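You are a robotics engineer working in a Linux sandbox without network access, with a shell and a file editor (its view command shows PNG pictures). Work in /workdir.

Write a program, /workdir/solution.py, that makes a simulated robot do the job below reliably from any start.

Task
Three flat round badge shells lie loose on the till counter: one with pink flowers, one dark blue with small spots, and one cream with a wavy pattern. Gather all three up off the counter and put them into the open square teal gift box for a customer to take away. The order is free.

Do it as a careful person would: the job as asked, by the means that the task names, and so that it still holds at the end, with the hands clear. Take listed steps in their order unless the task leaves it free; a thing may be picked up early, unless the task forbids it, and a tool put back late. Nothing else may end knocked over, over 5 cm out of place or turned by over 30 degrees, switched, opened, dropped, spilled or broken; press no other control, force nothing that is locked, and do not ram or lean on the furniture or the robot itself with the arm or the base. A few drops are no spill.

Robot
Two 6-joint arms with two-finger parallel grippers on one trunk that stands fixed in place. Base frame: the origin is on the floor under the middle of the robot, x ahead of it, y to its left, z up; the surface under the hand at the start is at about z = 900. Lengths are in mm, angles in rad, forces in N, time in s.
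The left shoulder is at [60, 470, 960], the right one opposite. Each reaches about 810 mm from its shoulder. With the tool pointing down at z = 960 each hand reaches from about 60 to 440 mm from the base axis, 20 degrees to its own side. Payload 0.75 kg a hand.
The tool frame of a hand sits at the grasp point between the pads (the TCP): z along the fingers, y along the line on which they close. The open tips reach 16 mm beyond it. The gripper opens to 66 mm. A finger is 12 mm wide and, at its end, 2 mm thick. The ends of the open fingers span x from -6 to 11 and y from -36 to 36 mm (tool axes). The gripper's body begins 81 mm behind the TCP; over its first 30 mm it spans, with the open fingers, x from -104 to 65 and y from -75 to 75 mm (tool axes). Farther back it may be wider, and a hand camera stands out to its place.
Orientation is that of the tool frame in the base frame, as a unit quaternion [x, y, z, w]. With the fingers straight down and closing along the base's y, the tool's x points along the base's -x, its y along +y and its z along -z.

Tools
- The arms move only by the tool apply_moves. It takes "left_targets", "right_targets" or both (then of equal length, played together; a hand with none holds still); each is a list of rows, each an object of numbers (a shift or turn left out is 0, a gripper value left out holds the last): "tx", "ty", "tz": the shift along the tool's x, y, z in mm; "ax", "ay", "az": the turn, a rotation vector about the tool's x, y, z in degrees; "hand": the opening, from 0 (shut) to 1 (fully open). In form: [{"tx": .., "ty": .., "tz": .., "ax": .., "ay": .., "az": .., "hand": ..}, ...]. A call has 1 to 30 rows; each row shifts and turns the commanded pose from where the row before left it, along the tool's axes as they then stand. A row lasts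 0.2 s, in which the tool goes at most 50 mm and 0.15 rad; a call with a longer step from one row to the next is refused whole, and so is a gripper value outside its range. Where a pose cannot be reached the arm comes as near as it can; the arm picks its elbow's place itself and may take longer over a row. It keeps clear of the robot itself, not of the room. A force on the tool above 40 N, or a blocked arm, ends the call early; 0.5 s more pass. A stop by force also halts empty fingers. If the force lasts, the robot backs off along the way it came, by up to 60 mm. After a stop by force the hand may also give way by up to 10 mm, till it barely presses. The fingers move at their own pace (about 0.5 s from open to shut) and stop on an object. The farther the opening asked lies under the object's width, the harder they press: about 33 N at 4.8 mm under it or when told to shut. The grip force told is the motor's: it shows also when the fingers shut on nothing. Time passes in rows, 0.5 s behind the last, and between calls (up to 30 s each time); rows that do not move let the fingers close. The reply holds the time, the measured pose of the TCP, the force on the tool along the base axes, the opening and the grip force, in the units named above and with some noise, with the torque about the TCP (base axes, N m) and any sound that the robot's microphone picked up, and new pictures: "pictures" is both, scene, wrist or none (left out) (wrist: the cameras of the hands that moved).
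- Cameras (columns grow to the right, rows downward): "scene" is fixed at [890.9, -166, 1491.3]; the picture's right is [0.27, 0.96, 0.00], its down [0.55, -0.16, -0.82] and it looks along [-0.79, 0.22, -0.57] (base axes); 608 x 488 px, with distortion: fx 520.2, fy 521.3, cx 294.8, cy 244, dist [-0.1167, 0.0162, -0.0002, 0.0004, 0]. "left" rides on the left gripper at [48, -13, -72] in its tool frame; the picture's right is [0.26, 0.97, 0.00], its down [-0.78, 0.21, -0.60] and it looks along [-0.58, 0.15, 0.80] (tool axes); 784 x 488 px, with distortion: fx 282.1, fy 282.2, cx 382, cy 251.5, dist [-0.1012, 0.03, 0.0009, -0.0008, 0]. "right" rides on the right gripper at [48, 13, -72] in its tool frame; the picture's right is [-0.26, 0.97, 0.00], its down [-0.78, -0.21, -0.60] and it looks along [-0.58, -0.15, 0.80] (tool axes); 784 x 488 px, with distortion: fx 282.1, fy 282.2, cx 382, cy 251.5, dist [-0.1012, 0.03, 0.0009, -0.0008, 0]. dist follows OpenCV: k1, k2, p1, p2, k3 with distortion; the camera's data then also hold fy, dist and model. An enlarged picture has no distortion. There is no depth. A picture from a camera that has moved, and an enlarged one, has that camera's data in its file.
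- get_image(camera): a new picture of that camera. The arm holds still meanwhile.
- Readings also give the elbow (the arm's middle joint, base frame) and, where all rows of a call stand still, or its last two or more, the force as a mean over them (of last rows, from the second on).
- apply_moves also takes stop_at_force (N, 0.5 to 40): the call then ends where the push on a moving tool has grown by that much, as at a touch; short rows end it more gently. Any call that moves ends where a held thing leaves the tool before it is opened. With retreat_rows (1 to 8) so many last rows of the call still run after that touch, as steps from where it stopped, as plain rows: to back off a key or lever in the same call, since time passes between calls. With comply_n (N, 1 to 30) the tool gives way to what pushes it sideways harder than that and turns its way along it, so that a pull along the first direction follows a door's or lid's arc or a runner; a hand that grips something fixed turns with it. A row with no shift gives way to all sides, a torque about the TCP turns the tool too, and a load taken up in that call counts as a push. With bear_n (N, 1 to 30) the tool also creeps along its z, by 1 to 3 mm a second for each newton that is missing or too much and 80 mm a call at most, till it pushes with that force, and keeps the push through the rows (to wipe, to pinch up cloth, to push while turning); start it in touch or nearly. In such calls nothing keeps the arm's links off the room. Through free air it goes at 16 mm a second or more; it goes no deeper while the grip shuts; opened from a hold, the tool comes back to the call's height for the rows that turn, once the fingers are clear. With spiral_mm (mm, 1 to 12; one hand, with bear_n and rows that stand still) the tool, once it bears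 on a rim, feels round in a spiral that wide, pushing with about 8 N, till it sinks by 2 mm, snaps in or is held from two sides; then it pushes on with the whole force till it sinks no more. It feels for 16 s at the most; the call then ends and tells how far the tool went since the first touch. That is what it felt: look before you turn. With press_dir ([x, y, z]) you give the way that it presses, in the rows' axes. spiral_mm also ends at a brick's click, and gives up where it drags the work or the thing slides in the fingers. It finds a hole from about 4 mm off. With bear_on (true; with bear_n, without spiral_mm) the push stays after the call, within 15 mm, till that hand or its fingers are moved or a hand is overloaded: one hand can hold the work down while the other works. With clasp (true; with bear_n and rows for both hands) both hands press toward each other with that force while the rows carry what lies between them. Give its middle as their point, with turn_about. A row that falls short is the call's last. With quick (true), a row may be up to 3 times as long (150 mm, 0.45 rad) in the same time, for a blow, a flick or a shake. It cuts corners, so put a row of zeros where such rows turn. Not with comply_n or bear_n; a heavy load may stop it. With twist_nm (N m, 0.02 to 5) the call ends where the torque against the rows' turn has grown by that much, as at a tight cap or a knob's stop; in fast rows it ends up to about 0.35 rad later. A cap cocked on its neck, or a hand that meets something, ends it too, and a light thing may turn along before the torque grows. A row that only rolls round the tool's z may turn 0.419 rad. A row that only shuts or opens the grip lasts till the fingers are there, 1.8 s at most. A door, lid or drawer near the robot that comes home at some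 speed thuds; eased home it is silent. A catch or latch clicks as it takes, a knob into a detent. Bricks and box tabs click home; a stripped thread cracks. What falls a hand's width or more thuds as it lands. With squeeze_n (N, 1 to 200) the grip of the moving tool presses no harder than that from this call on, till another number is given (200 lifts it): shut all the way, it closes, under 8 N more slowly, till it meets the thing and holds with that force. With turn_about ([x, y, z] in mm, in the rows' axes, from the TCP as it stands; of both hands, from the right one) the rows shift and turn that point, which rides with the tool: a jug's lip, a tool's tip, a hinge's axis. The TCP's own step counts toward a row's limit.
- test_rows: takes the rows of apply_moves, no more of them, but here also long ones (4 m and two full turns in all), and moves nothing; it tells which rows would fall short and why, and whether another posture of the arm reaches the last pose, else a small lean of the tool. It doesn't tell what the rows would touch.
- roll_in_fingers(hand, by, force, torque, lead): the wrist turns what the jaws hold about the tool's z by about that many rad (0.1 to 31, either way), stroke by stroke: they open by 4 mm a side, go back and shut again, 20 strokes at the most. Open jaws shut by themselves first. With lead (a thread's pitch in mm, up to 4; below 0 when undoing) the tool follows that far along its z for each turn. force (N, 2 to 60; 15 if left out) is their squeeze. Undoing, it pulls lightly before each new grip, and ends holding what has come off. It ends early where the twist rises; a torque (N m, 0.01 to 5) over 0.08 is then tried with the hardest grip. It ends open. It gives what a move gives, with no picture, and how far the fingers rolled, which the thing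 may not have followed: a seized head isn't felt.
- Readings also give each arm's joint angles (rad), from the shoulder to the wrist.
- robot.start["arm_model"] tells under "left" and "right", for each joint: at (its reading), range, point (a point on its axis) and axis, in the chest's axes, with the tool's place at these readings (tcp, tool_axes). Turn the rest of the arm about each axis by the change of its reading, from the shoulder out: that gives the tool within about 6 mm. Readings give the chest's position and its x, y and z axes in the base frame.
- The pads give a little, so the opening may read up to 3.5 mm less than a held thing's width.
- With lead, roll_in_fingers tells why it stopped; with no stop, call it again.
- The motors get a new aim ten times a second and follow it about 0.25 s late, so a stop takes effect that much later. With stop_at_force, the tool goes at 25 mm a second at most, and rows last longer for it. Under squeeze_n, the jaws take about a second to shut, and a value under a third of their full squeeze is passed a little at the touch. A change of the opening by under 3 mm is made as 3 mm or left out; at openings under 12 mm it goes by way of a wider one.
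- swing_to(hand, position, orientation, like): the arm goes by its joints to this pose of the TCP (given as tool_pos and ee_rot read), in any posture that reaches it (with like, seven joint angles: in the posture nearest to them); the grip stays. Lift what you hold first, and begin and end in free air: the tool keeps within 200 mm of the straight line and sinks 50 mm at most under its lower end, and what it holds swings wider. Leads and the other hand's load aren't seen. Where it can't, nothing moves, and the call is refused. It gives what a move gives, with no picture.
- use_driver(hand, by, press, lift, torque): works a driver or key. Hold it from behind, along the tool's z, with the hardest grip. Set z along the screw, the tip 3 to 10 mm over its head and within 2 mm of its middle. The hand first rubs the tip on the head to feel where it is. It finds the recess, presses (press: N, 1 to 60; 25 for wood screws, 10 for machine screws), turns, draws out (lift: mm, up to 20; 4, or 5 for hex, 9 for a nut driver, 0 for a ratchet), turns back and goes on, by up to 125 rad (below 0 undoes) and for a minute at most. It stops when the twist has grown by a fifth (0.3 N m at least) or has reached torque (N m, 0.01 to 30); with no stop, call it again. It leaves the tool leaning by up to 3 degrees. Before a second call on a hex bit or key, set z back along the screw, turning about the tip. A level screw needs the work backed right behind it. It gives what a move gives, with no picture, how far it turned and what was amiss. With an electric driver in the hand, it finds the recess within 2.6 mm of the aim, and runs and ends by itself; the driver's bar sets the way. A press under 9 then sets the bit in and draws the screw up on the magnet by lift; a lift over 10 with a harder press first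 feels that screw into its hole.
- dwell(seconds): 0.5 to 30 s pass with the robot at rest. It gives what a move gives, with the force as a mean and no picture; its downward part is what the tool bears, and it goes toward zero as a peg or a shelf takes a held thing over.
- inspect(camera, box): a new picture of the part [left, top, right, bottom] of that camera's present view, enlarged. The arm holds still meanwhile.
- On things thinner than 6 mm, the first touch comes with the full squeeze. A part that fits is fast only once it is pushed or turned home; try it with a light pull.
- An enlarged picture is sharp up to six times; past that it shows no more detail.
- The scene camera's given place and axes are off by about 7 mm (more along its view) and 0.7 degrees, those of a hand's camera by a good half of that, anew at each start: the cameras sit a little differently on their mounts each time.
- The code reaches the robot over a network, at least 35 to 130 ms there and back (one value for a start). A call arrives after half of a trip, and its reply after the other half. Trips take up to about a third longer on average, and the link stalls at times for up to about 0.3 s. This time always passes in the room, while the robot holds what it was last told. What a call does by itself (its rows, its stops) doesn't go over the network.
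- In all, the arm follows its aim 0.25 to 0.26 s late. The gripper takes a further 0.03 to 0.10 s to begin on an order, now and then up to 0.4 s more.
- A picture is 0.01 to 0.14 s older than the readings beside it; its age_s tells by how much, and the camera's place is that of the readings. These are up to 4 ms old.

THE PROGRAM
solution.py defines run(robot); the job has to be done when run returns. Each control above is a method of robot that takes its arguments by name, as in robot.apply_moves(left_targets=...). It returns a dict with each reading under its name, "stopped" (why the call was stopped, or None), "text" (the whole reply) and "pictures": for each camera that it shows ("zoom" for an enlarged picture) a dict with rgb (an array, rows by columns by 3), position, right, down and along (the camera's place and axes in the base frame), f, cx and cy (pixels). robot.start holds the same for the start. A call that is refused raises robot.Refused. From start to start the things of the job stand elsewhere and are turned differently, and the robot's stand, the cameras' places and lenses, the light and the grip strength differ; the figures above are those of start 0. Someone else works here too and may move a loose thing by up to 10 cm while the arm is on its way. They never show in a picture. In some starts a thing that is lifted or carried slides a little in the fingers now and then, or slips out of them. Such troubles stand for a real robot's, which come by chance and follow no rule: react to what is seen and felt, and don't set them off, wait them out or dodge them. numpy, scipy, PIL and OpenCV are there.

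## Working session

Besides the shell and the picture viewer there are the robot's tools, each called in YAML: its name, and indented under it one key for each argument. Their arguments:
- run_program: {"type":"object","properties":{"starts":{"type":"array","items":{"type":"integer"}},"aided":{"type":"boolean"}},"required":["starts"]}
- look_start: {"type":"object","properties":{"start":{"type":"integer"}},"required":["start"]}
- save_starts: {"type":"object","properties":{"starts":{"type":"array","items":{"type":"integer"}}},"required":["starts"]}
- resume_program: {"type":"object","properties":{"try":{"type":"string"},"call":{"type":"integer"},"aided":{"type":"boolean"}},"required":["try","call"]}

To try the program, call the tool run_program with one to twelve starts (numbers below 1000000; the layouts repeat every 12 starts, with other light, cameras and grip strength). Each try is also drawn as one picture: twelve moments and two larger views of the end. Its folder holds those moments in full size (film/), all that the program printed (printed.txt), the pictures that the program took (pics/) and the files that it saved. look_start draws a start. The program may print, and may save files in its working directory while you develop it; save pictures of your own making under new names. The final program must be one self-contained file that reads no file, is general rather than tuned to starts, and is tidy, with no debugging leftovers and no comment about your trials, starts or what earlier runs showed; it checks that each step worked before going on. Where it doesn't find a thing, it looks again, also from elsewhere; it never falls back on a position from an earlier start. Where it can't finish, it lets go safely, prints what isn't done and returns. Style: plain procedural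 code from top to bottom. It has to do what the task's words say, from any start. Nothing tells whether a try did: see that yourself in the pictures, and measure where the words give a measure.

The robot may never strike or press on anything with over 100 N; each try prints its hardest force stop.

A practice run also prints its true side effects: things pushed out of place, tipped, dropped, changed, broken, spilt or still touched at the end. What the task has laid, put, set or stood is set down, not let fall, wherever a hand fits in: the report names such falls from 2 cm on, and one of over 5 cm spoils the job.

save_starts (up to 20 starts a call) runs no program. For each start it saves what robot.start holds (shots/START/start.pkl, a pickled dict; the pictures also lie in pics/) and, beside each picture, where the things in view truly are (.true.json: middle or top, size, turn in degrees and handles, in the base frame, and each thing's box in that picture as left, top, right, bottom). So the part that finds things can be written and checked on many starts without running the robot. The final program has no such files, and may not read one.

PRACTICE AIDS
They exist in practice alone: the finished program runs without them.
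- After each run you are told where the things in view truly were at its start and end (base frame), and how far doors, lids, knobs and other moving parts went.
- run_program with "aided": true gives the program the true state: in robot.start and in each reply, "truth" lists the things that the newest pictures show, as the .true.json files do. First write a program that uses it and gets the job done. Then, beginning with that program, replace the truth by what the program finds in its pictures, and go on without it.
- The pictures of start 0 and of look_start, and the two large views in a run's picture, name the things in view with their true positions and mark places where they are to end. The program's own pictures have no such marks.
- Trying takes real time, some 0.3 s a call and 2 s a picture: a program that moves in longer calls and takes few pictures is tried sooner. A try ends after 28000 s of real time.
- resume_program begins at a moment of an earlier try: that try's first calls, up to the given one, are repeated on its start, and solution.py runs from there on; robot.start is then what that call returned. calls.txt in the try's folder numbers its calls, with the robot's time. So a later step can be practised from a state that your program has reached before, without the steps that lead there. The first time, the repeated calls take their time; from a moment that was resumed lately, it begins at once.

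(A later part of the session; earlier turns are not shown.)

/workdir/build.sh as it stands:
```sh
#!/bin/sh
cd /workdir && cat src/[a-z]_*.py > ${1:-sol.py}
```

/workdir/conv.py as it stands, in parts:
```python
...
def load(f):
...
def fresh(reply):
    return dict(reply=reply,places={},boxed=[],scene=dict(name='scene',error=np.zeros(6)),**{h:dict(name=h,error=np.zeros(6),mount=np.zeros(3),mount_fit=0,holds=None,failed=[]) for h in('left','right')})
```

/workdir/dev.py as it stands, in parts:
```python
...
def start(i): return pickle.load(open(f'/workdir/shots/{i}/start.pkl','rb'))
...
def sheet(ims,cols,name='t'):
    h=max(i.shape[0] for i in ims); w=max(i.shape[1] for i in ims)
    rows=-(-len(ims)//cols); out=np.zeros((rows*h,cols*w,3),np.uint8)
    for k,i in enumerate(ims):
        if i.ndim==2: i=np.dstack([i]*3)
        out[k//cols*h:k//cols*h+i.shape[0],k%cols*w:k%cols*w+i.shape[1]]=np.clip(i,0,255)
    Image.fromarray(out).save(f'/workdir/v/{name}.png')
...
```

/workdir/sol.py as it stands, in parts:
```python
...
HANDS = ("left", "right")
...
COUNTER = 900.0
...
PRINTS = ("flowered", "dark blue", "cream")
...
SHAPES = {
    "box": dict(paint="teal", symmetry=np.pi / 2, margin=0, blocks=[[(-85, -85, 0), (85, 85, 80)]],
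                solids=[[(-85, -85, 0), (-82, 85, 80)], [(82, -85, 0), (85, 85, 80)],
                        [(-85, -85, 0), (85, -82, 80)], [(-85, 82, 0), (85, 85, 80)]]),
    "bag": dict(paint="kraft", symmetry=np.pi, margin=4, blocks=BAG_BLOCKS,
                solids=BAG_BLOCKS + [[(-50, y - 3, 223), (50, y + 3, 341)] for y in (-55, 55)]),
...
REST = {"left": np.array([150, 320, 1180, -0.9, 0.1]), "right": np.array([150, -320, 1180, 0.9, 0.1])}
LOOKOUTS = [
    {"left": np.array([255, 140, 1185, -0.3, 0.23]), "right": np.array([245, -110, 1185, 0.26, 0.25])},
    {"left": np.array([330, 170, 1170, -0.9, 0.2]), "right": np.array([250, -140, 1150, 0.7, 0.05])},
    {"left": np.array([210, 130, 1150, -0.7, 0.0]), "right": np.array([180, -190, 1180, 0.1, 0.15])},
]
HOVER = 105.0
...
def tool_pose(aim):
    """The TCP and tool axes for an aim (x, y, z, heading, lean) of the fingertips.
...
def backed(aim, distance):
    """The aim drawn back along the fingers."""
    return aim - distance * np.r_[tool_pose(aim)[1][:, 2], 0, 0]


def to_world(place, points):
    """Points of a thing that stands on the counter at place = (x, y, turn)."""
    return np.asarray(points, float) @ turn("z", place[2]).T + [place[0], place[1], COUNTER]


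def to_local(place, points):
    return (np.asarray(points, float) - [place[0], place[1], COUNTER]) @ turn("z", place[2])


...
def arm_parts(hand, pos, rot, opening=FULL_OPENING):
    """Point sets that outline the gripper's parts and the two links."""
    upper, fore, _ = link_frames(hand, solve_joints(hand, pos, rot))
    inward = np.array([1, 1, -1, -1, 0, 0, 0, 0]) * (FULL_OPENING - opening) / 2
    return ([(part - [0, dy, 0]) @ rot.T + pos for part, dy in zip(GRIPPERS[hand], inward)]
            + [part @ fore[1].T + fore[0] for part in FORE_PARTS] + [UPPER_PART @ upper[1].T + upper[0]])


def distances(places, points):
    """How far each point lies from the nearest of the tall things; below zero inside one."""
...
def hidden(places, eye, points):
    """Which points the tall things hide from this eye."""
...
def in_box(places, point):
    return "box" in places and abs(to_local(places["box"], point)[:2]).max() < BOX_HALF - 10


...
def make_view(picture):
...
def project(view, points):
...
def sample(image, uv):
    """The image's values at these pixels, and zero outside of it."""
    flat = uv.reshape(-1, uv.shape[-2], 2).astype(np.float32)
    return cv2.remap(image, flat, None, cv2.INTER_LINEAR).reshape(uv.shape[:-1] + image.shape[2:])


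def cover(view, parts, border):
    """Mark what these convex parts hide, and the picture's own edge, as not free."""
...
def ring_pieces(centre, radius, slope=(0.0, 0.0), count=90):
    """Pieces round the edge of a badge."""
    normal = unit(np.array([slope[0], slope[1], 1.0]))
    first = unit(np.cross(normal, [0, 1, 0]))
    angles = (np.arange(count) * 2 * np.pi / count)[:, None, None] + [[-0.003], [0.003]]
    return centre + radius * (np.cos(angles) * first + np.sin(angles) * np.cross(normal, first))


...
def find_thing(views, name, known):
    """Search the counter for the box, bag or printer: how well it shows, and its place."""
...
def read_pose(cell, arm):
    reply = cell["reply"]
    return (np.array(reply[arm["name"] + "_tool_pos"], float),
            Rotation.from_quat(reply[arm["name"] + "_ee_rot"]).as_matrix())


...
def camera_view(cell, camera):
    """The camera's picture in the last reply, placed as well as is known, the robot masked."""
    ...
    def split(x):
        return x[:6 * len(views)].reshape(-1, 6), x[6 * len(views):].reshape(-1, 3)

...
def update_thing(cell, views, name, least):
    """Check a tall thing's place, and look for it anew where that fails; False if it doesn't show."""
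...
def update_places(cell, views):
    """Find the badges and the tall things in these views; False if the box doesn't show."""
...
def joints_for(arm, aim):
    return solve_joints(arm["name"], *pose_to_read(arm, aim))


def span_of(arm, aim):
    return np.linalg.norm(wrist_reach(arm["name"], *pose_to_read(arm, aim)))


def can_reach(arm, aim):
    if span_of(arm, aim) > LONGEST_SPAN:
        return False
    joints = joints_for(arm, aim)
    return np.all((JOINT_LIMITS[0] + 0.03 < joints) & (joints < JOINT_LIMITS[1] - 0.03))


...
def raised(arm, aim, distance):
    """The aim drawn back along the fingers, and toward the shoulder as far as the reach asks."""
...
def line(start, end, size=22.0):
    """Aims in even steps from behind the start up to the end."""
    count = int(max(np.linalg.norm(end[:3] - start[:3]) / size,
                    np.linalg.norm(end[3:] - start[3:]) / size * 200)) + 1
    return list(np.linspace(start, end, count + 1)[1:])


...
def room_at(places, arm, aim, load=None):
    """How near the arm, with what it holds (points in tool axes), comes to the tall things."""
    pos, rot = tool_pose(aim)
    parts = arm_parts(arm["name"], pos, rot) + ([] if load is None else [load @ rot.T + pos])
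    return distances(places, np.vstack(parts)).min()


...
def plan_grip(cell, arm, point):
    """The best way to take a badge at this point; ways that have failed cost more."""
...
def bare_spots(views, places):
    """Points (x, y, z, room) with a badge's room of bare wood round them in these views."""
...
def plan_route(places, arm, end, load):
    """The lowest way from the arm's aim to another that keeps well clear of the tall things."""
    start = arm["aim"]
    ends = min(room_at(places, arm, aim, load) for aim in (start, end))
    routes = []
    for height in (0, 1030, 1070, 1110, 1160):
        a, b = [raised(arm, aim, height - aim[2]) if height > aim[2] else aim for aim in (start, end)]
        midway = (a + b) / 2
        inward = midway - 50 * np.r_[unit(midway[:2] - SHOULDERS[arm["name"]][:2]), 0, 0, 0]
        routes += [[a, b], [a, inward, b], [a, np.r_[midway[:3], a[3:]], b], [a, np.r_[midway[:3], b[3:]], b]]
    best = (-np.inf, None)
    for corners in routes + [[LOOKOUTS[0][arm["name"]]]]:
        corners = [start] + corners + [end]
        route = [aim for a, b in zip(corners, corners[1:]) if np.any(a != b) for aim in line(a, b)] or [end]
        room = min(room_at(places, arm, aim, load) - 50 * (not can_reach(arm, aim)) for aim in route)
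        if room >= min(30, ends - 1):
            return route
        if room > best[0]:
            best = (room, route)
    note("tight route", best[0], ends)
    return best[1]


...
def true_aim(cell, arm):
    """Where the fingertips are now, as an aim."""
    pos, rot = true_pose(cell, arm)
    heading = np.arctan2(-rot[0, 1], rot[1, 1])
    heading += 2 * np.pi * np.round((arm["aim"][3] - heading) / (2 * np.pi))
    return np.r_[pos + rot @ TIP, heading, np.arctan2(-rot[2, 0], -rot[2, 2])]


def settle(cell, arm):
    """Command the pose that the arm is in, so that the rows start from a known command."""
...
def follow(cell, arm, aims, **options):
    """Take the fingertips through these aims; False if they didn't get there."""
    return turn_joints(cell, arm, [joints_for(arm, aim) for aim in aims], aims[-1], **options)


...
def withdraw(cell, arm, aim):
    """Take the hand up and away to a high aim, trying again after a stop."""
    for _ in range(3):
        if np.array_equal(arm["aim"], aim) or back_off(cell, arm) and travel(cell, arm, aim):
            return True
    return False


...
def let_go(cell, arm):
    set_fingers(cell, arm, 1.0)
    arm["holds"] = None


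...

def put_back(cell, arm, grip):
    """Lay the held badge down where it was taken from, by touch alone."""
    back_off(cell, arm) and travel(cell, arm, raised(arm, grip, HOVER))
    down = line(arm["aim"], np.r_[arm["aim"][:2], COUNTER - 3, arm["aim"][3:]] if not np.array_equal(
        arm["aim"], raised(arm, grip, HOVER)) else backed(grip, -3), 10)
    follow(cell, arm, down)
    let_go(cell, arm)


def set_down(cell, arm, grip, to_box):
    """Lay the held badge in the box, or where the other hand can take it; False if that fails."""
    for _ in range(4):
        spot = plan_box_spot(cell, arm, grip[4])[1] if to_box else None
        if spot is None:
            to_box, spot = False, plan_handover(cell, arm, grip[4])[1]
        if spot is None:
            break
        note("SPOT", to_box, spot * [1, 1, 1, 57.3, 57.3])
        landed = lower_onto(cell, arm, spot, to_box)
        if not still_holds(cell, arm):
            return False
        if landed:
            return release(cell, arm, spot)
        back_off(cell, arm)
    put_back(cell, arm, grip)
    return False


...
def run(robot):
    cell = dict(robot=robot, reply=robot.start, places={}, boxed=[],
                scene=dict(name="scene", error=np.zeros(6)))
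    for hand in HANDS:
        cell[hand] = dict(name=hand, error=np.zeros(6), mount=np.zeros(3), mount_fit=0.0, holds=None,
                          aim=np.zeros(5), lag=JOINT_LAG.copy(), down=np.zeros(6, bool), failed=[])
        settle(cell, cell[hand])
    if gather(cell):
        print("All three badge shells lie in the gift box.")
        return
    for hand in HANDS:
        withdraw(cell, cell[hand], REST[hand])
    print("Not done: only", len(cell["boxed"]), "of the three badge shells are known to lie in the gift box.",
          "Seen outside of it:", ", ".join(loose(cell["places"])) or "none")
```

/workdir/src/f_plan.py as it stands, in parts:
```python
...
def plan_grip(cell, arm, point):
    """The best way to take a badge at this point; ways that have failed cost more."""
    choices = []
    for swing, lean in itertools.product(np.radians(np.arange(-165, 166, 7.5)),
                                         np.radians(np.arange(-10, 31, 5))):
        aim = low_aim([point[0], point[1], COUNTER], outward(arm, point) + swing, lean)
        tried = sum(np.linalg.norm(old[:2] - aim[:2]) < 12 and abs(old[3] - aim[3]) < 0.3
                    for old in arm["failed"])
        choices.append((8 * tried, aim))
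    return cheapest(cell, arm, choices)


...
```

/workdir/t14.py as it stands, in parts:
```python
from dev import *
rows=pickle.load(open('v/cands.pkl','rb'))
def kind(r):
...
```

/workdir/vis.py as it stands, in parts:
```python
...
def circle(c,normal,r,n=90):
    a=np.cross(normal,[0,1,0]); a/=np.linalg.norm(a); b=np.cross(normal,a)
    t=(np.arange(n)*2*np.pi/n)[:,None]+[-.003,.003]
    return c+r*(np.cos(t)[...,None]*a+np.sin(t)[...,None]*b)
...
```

```bash
cd /workdir && python - <<'EOF'
import re
s=open('src/h_job.py').read()
a=s.index('def put_back'); b=s.index('def set_down')
s=s[:a]+'''def put_back(cell, arm, grip):
    """Lay the held badge down where it was taken from, by touch alone."""
    withdraw(cell, arm, raised(arm, grip, HOVER))
    way = (arm["aim"][2] - COUNTER + 3) / np.cos(arm["aim"][4])
    follow(cell, arm, line(arm["aim"], backed(arm["aim"], -way), 10), stop_at_force=25)
    let_go(cell, arm)


'''+s[b:]
open('src/h_job.py','w').write(s)
EOF
./build.sh; cat > t23.py <<'EOF'
# first-survey states of run 009 in the new model -> v/cells.pkl
from dev import *
import sol, conv, glob
from sol import *
sol.note=lambda *a:0
out={}
for n in range(24,36):
    c=conv.fresh(conv.load(f'runs/009_start{n}/kept01.pkl')['reply'])
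    views=[camera_view(c,k) for k in ('scene',)+HANDS]
    ok=update_places(c,views); c['spots']=bare_spots(views,c['places']); del c['reply']
    out[n]=c
    print(n,ok,len(c['spots']),{k:v.round(2).tolist() for k,v in c['places'].items()},[ (c[h]['error']*[1,1,1,57.3,57.3,57.3]).round().tolist() for h in HANDS])
pickle.dump(out,open('v/cells.pkl','wb'))
EOF
time python t23.py; python - <<'EOF'
import pickle,numpy as np
s=pickle.load(open('/workdir/shots/0/start.pkl','rb'))
for j in s['arm_model']['right']['joints'] if isinstance(s['arm_model']['right'],dict) and 'joints' in s['arm_model']['right'] else []: print(j['range'])
for i in range(12):
    s=pickle.load(open(f'/workdir/shots/{i}/start.pkl','rb')); print(i,s['left_tool_pos'],s['right_tool_pos'],s['right_ee_rot'])
EOF
```

```text
24 True 38 {'printer': [550.76, 170.62, 6.3], 'box': [326.21, -95.04, 0.2], 'flowered': [286.81, 69.77, 905.56], 'dark blue': [390.9, 58.47, 904.72], 'cream': [472.02, 38.02, 905.14], 'bag': [382.21, -322.95, -0.0]} [[-3.0, 3.0, 1.0, -2.0, -1.0, -1.0], [3.0, -3.0, 5.0, -1.0, -1.0, -0.0]]
25 True 47 {'printer': [551.36, 172.99, 0.0], 'box': [350.46, -160.72, 1.52], 'dark blue': [392.07, 62.49, 904.83], 'cream': [472.93, 42.16, 905.25], 'flowered': [316.9, 186.92, 904.99], 'bag': [383.53, -322.1, 0.04]} [[-2.0, 8.0, 0.0, -1.0, 2.0, -3.0], [2.0, -8.0, -1.0, -2.0, 2.0, -2.0]]
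26 True 32 {'printer': [555.76, 167.41, 6.28], 'box': [354.75, -148.75, 0.16], 'dark blue': [393.57, 58.22, 904.9], 'cream': [475.38, -3.58, 905.12], 'flowered': [305.42, 123.86, 905.32], 'bag': [380.22, -322.33, 3.13]} [[2.0, -1.0, 2.0, -2.0, -0.0, 1.0], [-2.0, 1.0, 2.0, 1.0, 1.0, 0.0]]
27 True 14 {'printer': [605.91, 119.64, 0.01], 'box': [403.87, -187.07, 0.74], 'flowered': [333.17, 57.95, 905.1], 'dark blue': [446.81, 7.69, 904.74], 'cream': [527.16, -12.21, 905.59], 'bag': [439.94, -373.29, -0.0]} [[-2.0, -3.0, -1.0, -3.0, 1.0, 1.0], [2.0, 3.0, 1.0, -0.0, 0.0, 3.0]]
28 True 28 {'printer': [551.54, 172.53, 0.02], 'box': [326.93, -133.05, 1.16], 'dark blue': [392.16, 59.64, 904.72], 'flowered': [268.42, 72.95, 905.38], 'cream': [472.68, 40.0, 905.15], 'bag': [385.78, -321.1, 0.0]} [[-4.0, -4.0, 1.0, -3.0, 0.0, 4.0], [4.0, 4.0, 5.0, -1.0, -3.0, 1.0]]
29 True 54 {'printer': [551.35, 177.68, 0.0], 'box': [369.35, -158.55, 0.08], 'flowered': [336.63, -5.14, 905.66], 'dark blue': [302.23, 182.46, 904.81], 'cream': [478.46, 22.07, 905.02], 'bag': [381.48, -312.71, -0.0]} [[-6.0, 4.0, 2.0, -5.0, 2.0, 1.0], [6.0, -4.0, 4.0, -2.0, 3.0, -6.0]]
30 True 35 {'printer': [554.92, 160.73, 6.29], 'box': [307.01, -166.2, -0.07], 'flowered': [359.39, -26.59, 905.56], 'cream': [480.48, -63.03, 905.4], 'dark blue': [396.72, 49.08, 904.45], 'bag': [386.69, -332.02, -0.0]} [[5.0, 6.0, -4.0, 1.0, 4.0, 3.0], [-5.0, -6.0, 5.0, 2.0, -1.0, 2.0]]
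31 True 49 {'printer': [551.62, 171.92, 0.02], 'box': [346.85, -136.8, 0.05], 'flowered': [265.92, 135.01, 904.9], 'dark blue': [395.61, 23.07, 904.92], 'cream': [473.22, 38.93, 905.52], 'bag': [384.48, -321.47, 0.0]} [[-2.0, 5.0, -4.0, 0.0, -2.0, 0.0], [2.0, -5.0, 0.0, -2.0, 1.0, 3.0]]
32 True 49 {'printer': [554.48, 168.05, -0.0], 'box': [328.22, -142.06, 0.45], 'flowered': [294.31, 21.91, 905.26], 'dark blue': [413.95, 25.27, 904.7], 'cream': [474.61, 37.59, 905.18], 'bag': [380.98, -321.43, 3.13]} [[-1.0, -1.0, -2.0, -1.0, 0.0, 4.0], [1.0, 1.0, 0.0, -1.0, -1.0, 4.0]]
33 True 52 {'printer': [552.74, 167.93, 6.29], 'box': [341.87, -103.49, 0.17], 'flowered': [263.66, 175.91, 905.17], 'dark blue': [393.01, 56.77, 904.83], 'cream': [473.89, 36.11, 905.27], 'bag': [382.94, -324.11, -0.0]} [[-1.0, 1.0, -1.0, -3.0, 1.0, 3.0], [1.0, -1.0, 1.0, -1.0, -2.0, 0.0]]
34 True 23 {'printer': [602.0, 214.09, 0.01], 'box': [358.73, -86.99, 0.14], 'flowered': [355.93, 167.95, 905.28], 'dark blue': [441.01, 102.48, 904.7], 'cream': [522.29, 81.69, 905.2], 'bag': [431.3, -278.62, -0.0]} [[2.0, 3.0, -0.0, 2.0, 1.0, -2.0], [-2.0, -3.0, 4.0, -0.0, -0.0, -1.0]]
35 True 41 {'printer': [551.38, 125.0, 0.01], 'box': [316.55, -198.52, -0.01], 'flowered': [298.46, 51.86, 905.21], 'dark blue': [391.31, 12.88, 904.78], 'cream': [471.94, -6.95, 905.17], 'bag': [397.59, -352.66, -0.13]} [[-0.0, 0.0, 6.0, -1.0, -0.0, 1.0], [0.0, -0.0, 1.0, -1.0, 1.0, 0.0]]
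0 [309.7, 173.5, 1166.5] [275.6, -91.2, 1165.9] [-0.001, 1.0, -0.005, -0.004]
1 [302.0, 186.5, 1166.7] [280.5, -80.3, 1165.7] [-0.001, 1.0, 0.01, 0.006]
2 [265.3, 119.3, 1166.7] [270.5, -104.5, 1166.6] [0.0, 1.0, -0.004, -0.003]
3 [300.6, 470.1, 1163.8] [298.8, -190.8, 1167.0] [0.0, 1.0, -0.003, -0.003]
4 [271.9, 102.1, 1166.1] [277.2, -85.3, 1165.8] [-0.001, 1.0, -0.003, -0.003]
5 [265.7, 117.8, 1166.5] [265.5, -116.1, 1166.5] [-0.001, 1.0, -0.004, -0.003]
6 [300.9, 470.5, 1165.5] [260.0, -128.0, 1166.6] [0.0, 1.0, -0.004, -0.004]
7 [271.5, 103.8, 1166.2] [300.2, -470.2, 1158.8] [0.002, 1.0, -0.001, -0.003]
8 [268.8, 110.0, 1166.2] [273.3, -98.0, 1166.3] [0.0, 1.0, -0.005, -0.003]
9 [295.6, 195.2, 1167.1] [300.1, -469.8, 1158.2] [0.002, 1.0, 0.0, -0.003]
10 [295.9, 195.7, 1166.8] [300.6, -469.9, 1158.6] [0.0, 1.0, 0.0, -0.003]
11 [277.5, 86.4, 1166.2] [263.4, -121.2, 1165.8] [-0.001, 1.0, -0.005, -0.003]
real	1m39.896s
user	1m59.096s
sys	0m2.430s
```

```bash
cd /workdir && python - <<'EOF'
s=open('src/f_plan.py').read()
s=s.replace('''        room = min(room_at(places, arm, aim, load) - 50 * (not can_reach(arm, aim)) for aim in route)
''','''        room = min(min(room_at(places, arm, aim, load), 30) - 50 * (not can_reach(arm, aim)) for aim in route)
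''')
open('src/f_plan.py','w').write(s)
s=open('src/h_job.py').read()
s=s.replace('''        settle(cell, cell[hand])
    if gather''','''        settle(cell, cell[hand])
        withdraw(cell, cell[hand], REST[hand])
    if gather''')
open('src/h_job.py','w').write(s)
EOF
./build.sh; cat > t24.py <<'EOF'
from dev import *
import sol
from sol import *
sol.note=lambda *a:0
rng=np.random.default_rng(0)
def arm(h,e=None): return dict(name=h,error=np.zeros(6) if e is None else e,failed=[])
for h in HANDS:
    for nm,aim in [('rest',REST[h])]+[('look%d'%k,L[h]) for k,L in enumerate(LOOKOUTS)]:
        a=arm(h)
        ok=np.mean([can_reach(arm(h,rng.normal(size=6)*[4,4,3,.04,.04,.04]),aim) for _ in range(200)])
        rooms=[];rr=[]
        for dx in(-50,0,50):
            for dy in(-50,0,50):
                P=dict(bag=np.array([380+dx,-320+dy,0.]),printer=np.array([550+dx,170+dy,0.]))
                rooms.append(room_at(P,a,aim))
                rr.append(min(room_at(P,a,x) for src in [REST[h]]+[L[h] for L in LOOKOUTS] for x in line(src,aim)))
        print(h,nm,'joints',joints_for(a,aim).round(2),'span %.0f reach %.2f'%(span_of(a,aim),ok),'room',np.round(rooms),'way',np.round(rr))
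for i in range(12):
    s=start(i)
    for h in HANDS:
        a=arm(h); a['aim']=np.zeros(5); a['aim']=true_aim(dict(reply=s),a)
        r=plan_route({},a,REST[h],None)
        C=pickle.load(open('v/cells.pkl','rb'))[24+i]
        print(i,h,len(r),'%.0f'%min(room_at(C['places'],a,x) for x in r),[int(can_reach(a,x)) for x in r].count(0),end=' | ')
    print()
EOF
python t24.py
```

```text
left rest joints [-1.05 -0.35  1.41  0.02  1.99 -0.14] span 462 reach 1.00 room [313. 292. 274. 349. 331. 313. 379. 363. 354.] way [165. 165. 165. 192. 191. 192. 223. 222. 223.]
left look0 joints [-1.13  0.28  0.8   0.18  1.9  -0.76] span 558 reach 1.00 room [217. 217. 222. 249. 249. 254. 287. 287. 291.] way [165. 165. 166. 192. 192. 195. 222. 222. 225.]
left look1 joints [-0.83  0.31  0.82 -0.01  1.82  0.06] span 556 reach 1.00 room [156. 156. 156. 182. 182. 185. 211. 211. 213.] way [156. 156. 156. 182. 182. 185. 211. 211. 213.]
left look2 joints [-1.15  0.32  0.86  0.    1.97 -0.45] span 551 reach 1.00 room [213. 213. 223. 252. 253. 256. 293. 293. 270.] way [163. 163. 164. 190. 190. 194. 222. 222. 225.]
right rest joints [ 1.05 -0.35  1.41 -0.02  1.99  0.14] span 462 reach 1.00 room [ 70.  70.  67. 108. 108. 109. 153. 153. 153.] way [ 39.  18.  -4.  76.  51.  26. 118.  93.  71.]
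right look0 joints [ 1.2   0.37  0.67 -0.22  1.94  0.85] span 572 reach 0.99 room [ 99.  87.  42. 148. 109.  71. 176. 141. 113.] way [ 49.  32.   9.  95.  73.  35. 135. 104.  77.]
right look1 joints [ 1.06  0.32  0.86 -0.02  1.92  0.35] span 550 reach 1.00 room [ 93.  43.   1. 106.  66.  29. 136.  98.  69.] way [ 39.  18.  -4.  76.  51.  26. 118.  93.  69.]
right look2 joints [ 1.26  0.06  1.06 -0.15  1.95  1.1 ] span 522 reach 1.00 room [ 95.  74.  55. 131.  96.  79. 159. 132. 120.] way [ 64.  39.   8. 106.  68.  35. 137. 102.  78.]
0 left 10 205 0 | 0 right 12 64 0 | 
1 left 10 211 0 | 1 right 13 64 0 | 
2 left 11 239 0 | 2 right 12 62 0 | 
3 left 10 339 0 | 3 right 9 84 0 | 
4 left 12 204 0 | 4 right 13 67 0 | 
5 left 11 235 0 | 5 right 11 60 0 | 
6 left 10 286 0 | 6 right 11 71 0 | 
7 left 12 224 0 | 7 right 10 15 0 | 
8 left 12 233 0 | 8 right 12 62 0 | 
9 left 9 217 0 | 9 right 10 15 0 | 
10 left 9 254 0 | 10 right 10 51 0 | 
11 left 13 225 0 | 11 right 11 89 0 | 
```

```bash
cd /workdir && cat > t25.py <<'EOF'
# visibility of badge positions from the lookouts
from dev import *
import sol,sys
from sol import *
sol.note=lambda *a:0
C=pickle.load(open('v/cells.pkl','rb'))
s0=start(0)
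def hand_view(h,aim):
    v=make_view(s0['pictures'][h]); p0,r0=read_pose(dict(reply=s0),dict(name=h)); p,r=tool_pose(aim)
    return dict(v,pos=p+r@r0.T@(v['pos']-p0),axes=r@r0.T@v['axes'])
def views_at(L,n):
    parts=[x for h in HANDS for x in arm_parts(h,*tool_pose(L[h]))]
    return [cover(v,parts,3) for v in [make_view(start(n)['pictures']['scene'])]+[hand_view(h,L[h]) for h in HANDS]]
X,Y=np.meshgrid(np.arange(255,640,8.),np.arange(-330,330,8.),indexing='ij'); P=np.dstack([X,Y,0*X+905])
disc=np.vstack([ring_pieces(np.zeros(3),r,count=n)[:,0] for r,n in((33,16),(22,10),(10,5))])
def seen(views,places):
    out=[]
    for v in views:
        Q=(P[:,:,None]+disc).reshape(-1,len(disc),3)
        ok=(sample(v['free'],project(v,Q))>.99)&~hidden(places,v['pos'],Q)
        res=v['focal'][0]/np.linalg.norm(P-v['pos'],axis=-1)
        out.append((ok.mean(1).reshape(X.shape)>0.7)*(res>0.5))
    return np.array(out)
if __name__=='__main__':
    ims=[]
    for n in (24,27,29,30,34,35):
        pl=C[n]['places']; free=(distances(pl,P)>28)
        S=[seen(views_at(L,n),pl).sum(0) for L in LOOKOUTS]
        im=np.zeros(X.shape+(3,))
        im[...]=(255,0,0); im[(S[1]+S[2])>0]=(255,200,0); im[S[0]==1]=(150,200,150); im[S[0]>1]=(60,160,60); im[~free]=(70,70,70)
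        ims.append(cv2.resize(im[::-1,::-1],None,fx=5,fy=5,interpolation=cv2.INTER_NEAREST))
    sheet(ims,3)
EOF
python t25.py
```

```text
(no output)
```

View /workdir/v/t.png

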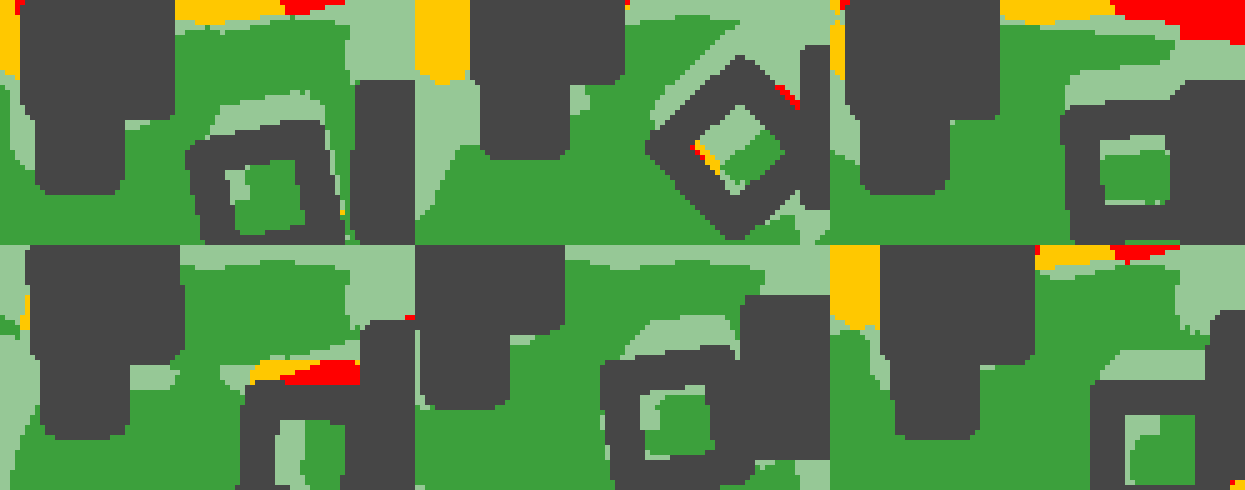

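```bash
cd /workdir && cat > t26.py <<'EOF'
from t25 import *
import t25
t25.X,t25.Y=np.meshgrid(np.arange(255,590,12.),np.arange(-300,300,12.),indexing='ij'); t25.P=np.dstack([t25.X,t25.Y,0*t25.X+905]); X=t25.X
rng=np.random.default_rng(1)
W={}
for n in C:
    pl=C[n]['places']; S=seen(views_at(LOOKOUTS[0],n),pl).sum(0)
    W[n]=(distances(pl,t25.P)>28)*np.where(S==0,1,np.where(S==1,.1,0))
print({n:round(w.sum()) for n,w in W.items()})
def arm(h,e=None): return dict(name=h,error=np.zeros(6) if e is None else e,failed=[])
SH=[dict(bag=np.array([380+dx,-320+dy,0.]),printer=np.array([550+dx,170+dy,0.])) for dx in(-50,50) for dy in(-50,50)]
cands={}
for h,lo,hi in (('left',[230,0,1080,-1.4,0],[460,280,1180,0.2,.4]),('right',[200,-200,1080,0,0],[420,20,1180,1.5,.4])):
    L=[]
    while len(L)<120:
        aim=rng.uniform(lo,hi); a=arm(h)
        if span_of(a,aim)>572 or not can_reach(a,aim) or joints_for(a,aim)[4]>2.0: continue
        if min(room_at(P_,a,aim) for P_ in SH)<25: continue
        v=cover(hand_view(h,aim),arm_parts(h,*tool_pose(aim)),3)
        L.append((aim,np.concatenate([(seen([v],C[n]['places'])[0]*W[n]).ravel() for n in C])))
    cands[h]=L
pickle.dump(cands,open('v/cands.pkl','wb'))
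got=0
for k in range(2):
    best=sorted(((np.maximum(np.maximum(a[1],b[1]),got).sum(),i,j) for i,a in enumerate(cands['left']) for j,b in enumerate(cands['right']) if a[0][1]-b[0][1]>230),reverse=True)[:4]
    for s,i,j in best: print(round(s),cands['left'][i][0],cands['right'][j][0])
    _,i,j=best[0]; got=np.maximum(np.maximum(cands['left'][i][1],cands['right'][j][1]),got)
EOF
time python t26.py
```

```text
{24: 13, 25: 15, 26: 54, 27: 57, 28: 11, 29: 19, 30: 64, 31: 16, 32: 74, 33: 12, 34: 11, 35: 37}
303 [ 415.71  220.3  1171.53   -0.33    0.28] [ 296.84  -91.37 1178.25    0.62    0.4 ]
302 [ 415.71  220.3  1171.53   -0.33    0.28] [ 323.69  -66.58 1134.5     0.76    0.32]
297 [ 415.71  220.3  1171.53   -0.33    0.28] [ 268.19  -78.94 1105.55    1.04    0.05]
295 [ 338.73  161.35 1116.33   -1.04    0.05] [ 268.19  -78.94 1105.55    1.04    0.05]
344 [ 426.88  121.14 1080.37   -1.06    0.3 ] [ 262.55 -114.85 1111.36    1.39    0.2 ]
342 [ 426.88  121.14 1080.37   -1.06    0.3 ] [ 221.95 -194.09 1172.98    0.39    0.35]
342 [ 426.88  121.14 1080.37   -1.06    0.3 ] [ 245.53 -119.49 1114.64    1.22    0.03]
340 [ 426.88  121.14 1080.37   -1.06    0.3 ] [ 210.1  -173.52 1153.05    0.15    0.  ]
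real	2m20.744s
user	2m18.613s
sys	0m0.176s
```

```bash
cd /workdir && python - <<'EOF'
s=open('src/a_head.py').read()
a=s.index('    {"left": np.array([330, 170'); b=s.index(']\nHOVER')
s=s[:a]+'''    {"left": np.array([410, 215, 1165, -0.35, 0.28]), "right": np.array([290, -90, 1170, 0.65, 0.35])},
    {"left": np.array([420, 120, 1085, -1.05, 0.3]), "right": np.array([220, -190, 1170, 0.4, 0.33])},
'''+s[b:]
open('src/a_head.py','w').write(s)
s=open('src/h_job.py').read()
s=s.replace('''        settle(cell, cell[hand])
        withdraw(cell, cell[hand], REST[hand])
''','''    update_thing(cell, [camera_view(cell, "scene")], "bag", 0.45)
    for hand in HANDS:
        settle(cell, cell[hand])
        withdraw(cell, cell[hand], REST[hand])
''')
open('src/h_job.py','w').write(s)
EOF
./build.sh; python t24.py | head -8; cat > t27.py <<'EOF'
from dev import *
import sol,conv,time
from sol import *
sol.note=lambda *a:0
C=pickle.load(open('v/cells.pkl','rb'))
for i in list(range(0,40)):
    s=start(i); c=conv.fresh(s); t=time.time()
    v=camera_view(c,'scene'); fit,pl=find_thing([v],'bag',{})
    ok=update_thing(c,[v],'bag',.45)
    a=c['right']; a['aim']=np.zeros(5); a['aim']=true_aim(c,a)
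    r=plan_route(c['places'],a,REST['right'],None)
    T=C[24+i%12]['places']
    print(i,'%.2f'%fit,ok,(pl-T['bag']).round(2),len(r),'room %.0f'%min(room_at(T,a,x) for x in r),'start %.0f'%room_at(T,a,a['aim']))
EOF
python t27.py
```

```text
left rest joints [-1.05 -0.35  1.41  0.02  1.99 -0.14] span 462 reach 1.00 room [313. 292. 274. 349. 331. 313. 379. 363. 354.] way [ 57.  57.  72.  76.  76.  89. 102. 104. 123.]
left look0 joints [-1.13  0.28  0.8   0.18  1.9  -0.76] span 558 reach 1.00 room [217. 217. 222. 249. 249. 254. 287. 287. 291.] way [ 62.  62.  81.  81.  82.  98. 108. 112. 132.]
left look1 joints [-0.67  0.35  0.79  0.09  1.74 -0.3 ] span 559 reach 1.00 room [136. 132. 132. 149. 145. 145. 174. 170. 170.] way [ 62.  62.  74.  73.  73.  84.  99. 101. 115.]
left look2 joints [-0.73  0.51  0.84 -0.09  1.5   0.31] span 553 reach 1.00 room [ 51.  51.  76.  61.  62.  84.  88.  93. 113.] way [ 51.  51.  72.  61.  62.  84.  88.  93. 113.]
right rest joints [ 1.05 -0.35  1.41 -0.02  1.99  0.14] span 462 reach 1.00 room [ 70.  70.  67. 108. 108. 109. 153. 153. 153.] way [ 40.  14.  -7.  80.  57.  34. 120.  97.  75.]
right look0 joints [ 1.2   0.37  0.67 -0.22  1.94  0.85] span 572 reach 0.99 room [ 99.  87.  42. 148. 109.  71. 176. 141. 113.] way [ 49.  32.  17.  95.  80.  55. 135. 113.  87.]
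right look1 joints [ 1.1   0.35  0.79 -0.15  1.68  0.41] span 560 reach 1.00 room [ 94.  76.  28. 131.  85.  45. 153. 114.  78.] way [ 40.  14.  -7.  80.  57.  34. 120.  97.  75.]
right look2 joints [ 1.21 -0.03  1.23 -0.24  1.7   0.75] span 495 reach 1.00 room [ 65.  32.  35. 102.  72.  58. 133. 106.  97.] way [ 47.  32.   1.  88.  69.  42. 126. 104.  78.]
0 0.84 True [1.16 6.83 0.03] 12 room 64 start 95
1 0.67 True [15.77 21.26  3.1 ] 13 room 64 start 76
2 0.56 True [ 1.09 -7.36 -3.1 ] 12 room 62 start 88
3 0.96 True [-2.89 -0.81  0.  ] 9 room 84 start 81
4 0.62 True [-6.99 12.51  0.03] 13 room 67 start 88
5 0.84 True [-8.68  8.16 -0.  ] 11 room 60 start 73
6 0.81 True [-16.99   8.84  -0.02] 11 room 71 start 85
7 0.96 True [-11.15  -7.25  -0.04] 10 room 15 start 16
8 0.83 True [ 11.43 -13.25  -3.12] 12 room 62 start 93
9 0.81 True [10.54  4.91  0.01] 12 room 18 start 12
10 0.78 True [10.26  5.17 -0.  ] 10 room 51 start 78
11 0.98 True [-10.34 -12.45   0.15] 11 room 89 start 112
12 0.94 True [-0.82  1.    0.01] 12 room 63 start 92
13 0.67 True [-83.45 -82.6    0.43] 11 room 63 start 85
14 0.49 True [206.16 534.95  -3.22] 10 room 15 start 13
15 0.83 True [-11.45   0.87   0.01] 10 room 84 start 84
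16 0.91 True [ 5.35 -9.96  0.02] 11 room 66 start 78
17 0.86 True [ 1.51 -0.75  0.  ] 12 room 59 start 90
18 0.67 True [ 27.63 -35.51   0.43] 10 room 19 start 17
19 1.00 True [ 9.12 -6.79  0.01] 11 room 66 start 78
20 0.75 True [-7.88 -8.21 -3.14] 12 room 62 start 88
21 0.82 True [21.23 -1.12  0.05] 12 room 65 start 93
22 0.72 True [-1.25  9.72  0.01] 10 room 51 start 79
23 0.83 True [-16.51 -36.85   0.12] 9 room 47 start 39
24 0.66 True [-18.31  -3.8    3.13] 12 room 63 start 89
25 0.71 True [-22.79   2.81  -0.01] 13 room 63 start 93
26 0.91 True [-1.51 10.77  0.01] 12 room 18 start 13
27 0.70 True [7.09 8.51 0.01] 10 room 130 start 150
28 0.95 True [-7.05 -8.07  0.  ] 10 room 15 start 16
29 0.79 True [-9.5  -3.76  0.  ] 11 room 59 start 75
30 0.90 True [14.56 25.61  0.01] 10 room 21 start 15
31 0.86 True [ 9.75 -8.55  0.01] 11 room 21 start 15
32 0.72 True [ 4.35 23.71 -0.  ] 12 room 62 start 89
33 0.95 True [1.67 3.84 0.01] 12 room 18 start 12
34 0.83 True [-4.63  8.55 -0.01] 10 room 51 start 79
35 0.77 True [-7.78 15.47  3.15] 10 room 41 start 38
36 0.90 True [-5.82 15.6  -0.  ] 13 room 64 start 86
37 0.64 True [18.85 16.12 -0.07] 12 room 63 start 91
38 0.89 True [-7.37 -1.55 -3.12] 10 room 15 start 13
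39 0.77 True [-16.86   8.97  -0.01] 10 room 84 start 84
```

```bash
cd /workdir && python - <<'EOF'
s=open('src/h_job.py').read()
s=s.replace('''    update_thing(cell, [camera_view(cell, "scene")], "bag", 0.45)
    for hand in HANDS:
        settle''','''        settle''')
open('src/h_job.py','w').write(s)
EOF
./build.sh; nproc; cat > t28.py <<'EOF'
# planner cost map for one badge anywhere on the counter
import os; os.environ['OMP_NUM_THREADS']=os.environ['OPENBLAS_NUM_THREADS']='1'
from dev import *
import sol,sys,copy
from sol import *
from multiprocessing import Pool
sol.note=lambda *a:0
cv2.setNumThreads(1)
C=pickle.load(open('v/cells.pkl','rb'))
xs,ys=np.arange(255,640,20.),np.arange(-250,300,20.)
def job(a):
    n,x,y=a; c=copy.deepcopy(C[n]); p=np.array([x,y,905.])
    home=[c['places'].pop(k) for k in PRINTS]
    if distances(c['places'],p)<29 or in_box(c['places'],p): return (-1,-1)
    if min(np.linalg.norm(h-p) for h in home)>125 and abs(to_local(c['places']['box'],p)[:2]).max()>150: return (-1,-1)
    return [plan_grip(c,c[h],p)[0] for h in HANDS]
if __name__=='__main__':
    ims=[]
    for n in map(int,sys.argv[1:]):
        R=np.array(Pool().map(job,[(n,x,y) for x in xs for y in ys],4)).reshape(len(xs),len(ys),2)
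        m=R.min(-1); im=np.zeros(m.shape+(3,)); im[...]=(255,0,0); im[m<200]=(255,130,0); im[m<60]=(255,230,0); im[m<25]=(60,170,60); im[(m<25)&(R[...,1]>25)]=(60,170,200); im[m<0]=70
        im=cv2.resize(im[::-1,::-1],None,fx=14,fy=14,interpolation=cv2.INTER_NEAREST).astype(np.uint8)
        px=lambda p:(int((ys[-1]+10-p[1])*.7),int((xs[-1]+10-p[0])*.7))
        pl=C[n]['places']
        for k in PRINTS: cv2.circle(im,px(pl[k]),70,(255,255,255),1); cv2.circle(im,px(pl[k]),3,(0,0,0),-1)
        for k in SHAPES:
            for lo,hi in SHAPES[k]['blocks']: cv2.polylines(im,[np.int32([px(q) for q in to_world(pl[k],[[lo[0],lo[1],0],[hi[0],lo[1],0],[hi[0],hi[1],0],[lo[0],hi[1],0]])])],True,(200,200,200))
        ims.append(im)
    sheet(ims,3)
EOF
time python t28.py 24 27 29 30 34 35
```

```text
2
real	2m10.751s
user	4m18.586s
sys	0m0.220s
```

View /workdir/v/t.png

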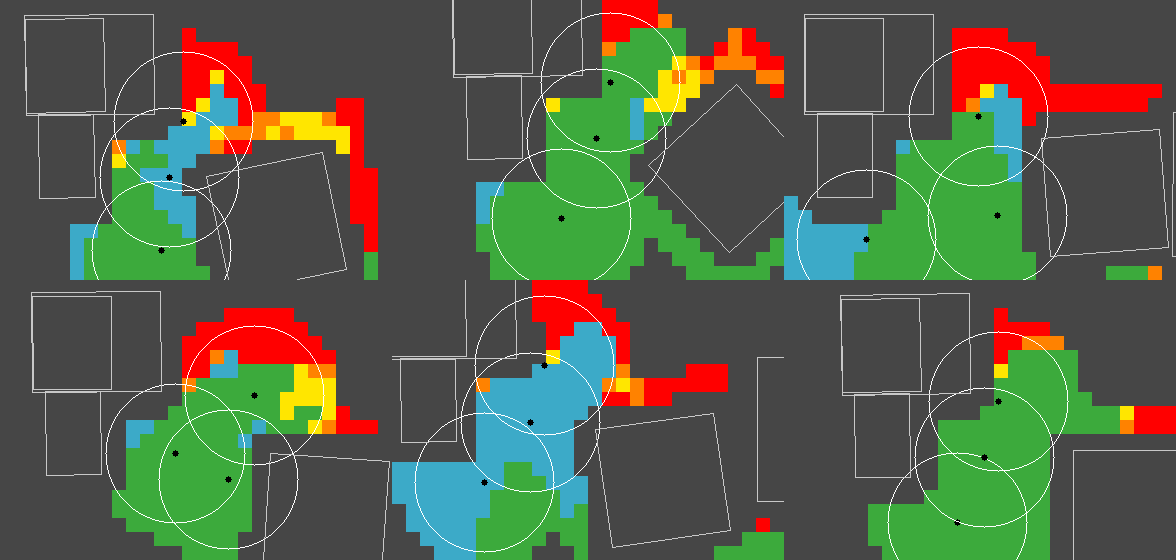

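```bash
cd /workdir && python - <<'EOF'
import re,numpy as np,glob
for n in range(24,36):
    L=open(f'runs/009_start{n}/notes.txt').read().splitlines()
    last=None; job=None; ev=[]; held=False
    for l in L:
        if l.startswith('SURVEY'):
            d=eval(l[l.index('{'):])
            if last and ev:
                k=job
                if k in d and k in last:
                    mv=(np.array(d[k])-d['box'])[:2]-(np.array(last[k])-last['box'])[:2]
                    print(n,k,ev,'from',np.round(last[k][:2]),'to',np.round(d[k][:2]),'move',mv.round(),round(np.hypot(*mv)))
            last=d; ev=[]
        elif l.startswith('JOB'): job=re.search("'([a-z ]+)'",l).group(1) if 'None' not in l else None; h=None; ev=[]
        elif l.startswith('MISS'): h=l.split()[1]
        elif l.startswith('NO DISC'): ev.append('moved after %s'%h)
        elif l.startswith('STOPPED'): ev.append(l[8:30])
EOF
```

```text
24 cream ['stopped in row 7 (left'] from [476.  36.] to [476.  22.] move [  0. -13.] 13
25 dark blue ['stopped in row 9 (righ'] from [394.  63.] to [399.   1.] move [  5. -62.] 62
26 flowered ['moved after None'] from [305. 124.] to [270.  45.] move [-37. -78.] 87
28 flowered ['moved after None'] from [268.  73.] to [280. 170.] move [12. 97.] 98
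29 dark blue ['moved after 50'] from [302. 183.] to [361.  98.] move [ 58. -84.] 102
30 dark blue ['moved after None'] from [398.  49.] to [309.  99.] move [-81.  50.] 95
30 flowered ['moved after 50'] from [353. -26.] to [355. -27.] move [-10.  -1.] 11
32 dark blue ['moved after 50'] from [414.  25.] to [368.  58.] move [-46.  32.] 56
33 dark blue ['moved after None'] from [393.  57.] to [312. 138.] move [-80.  81.] 114
33 dark blue ['moved after None'] from [312. 138.] to [ 317. -105.] move [  -5. -244.] 244
34 flowered ['moved after 50'] from [356. 168.] to [336. 117.] move [-19. -52.] 55
34 cream ['stopped in row 4 (left'] from [522.  83.] to [338. -54.] move [-195. -144.] 242
35 flowered ['moved after 50'] from [298.  52.] to [285. 109.] move [-13.  58.] 59
```

```bash
cd /workdir && sed -i 's/np.radians(np.arange(-10, 31, 5))/np.radians(np.arange(-10, 46, 5))/' src/f_plan.py && ./build.sh && time python t28.py 24 27 29 30 34 35
```

```text
real	3m0.649s
user	5m45.963s
sys	0m0.216s
```

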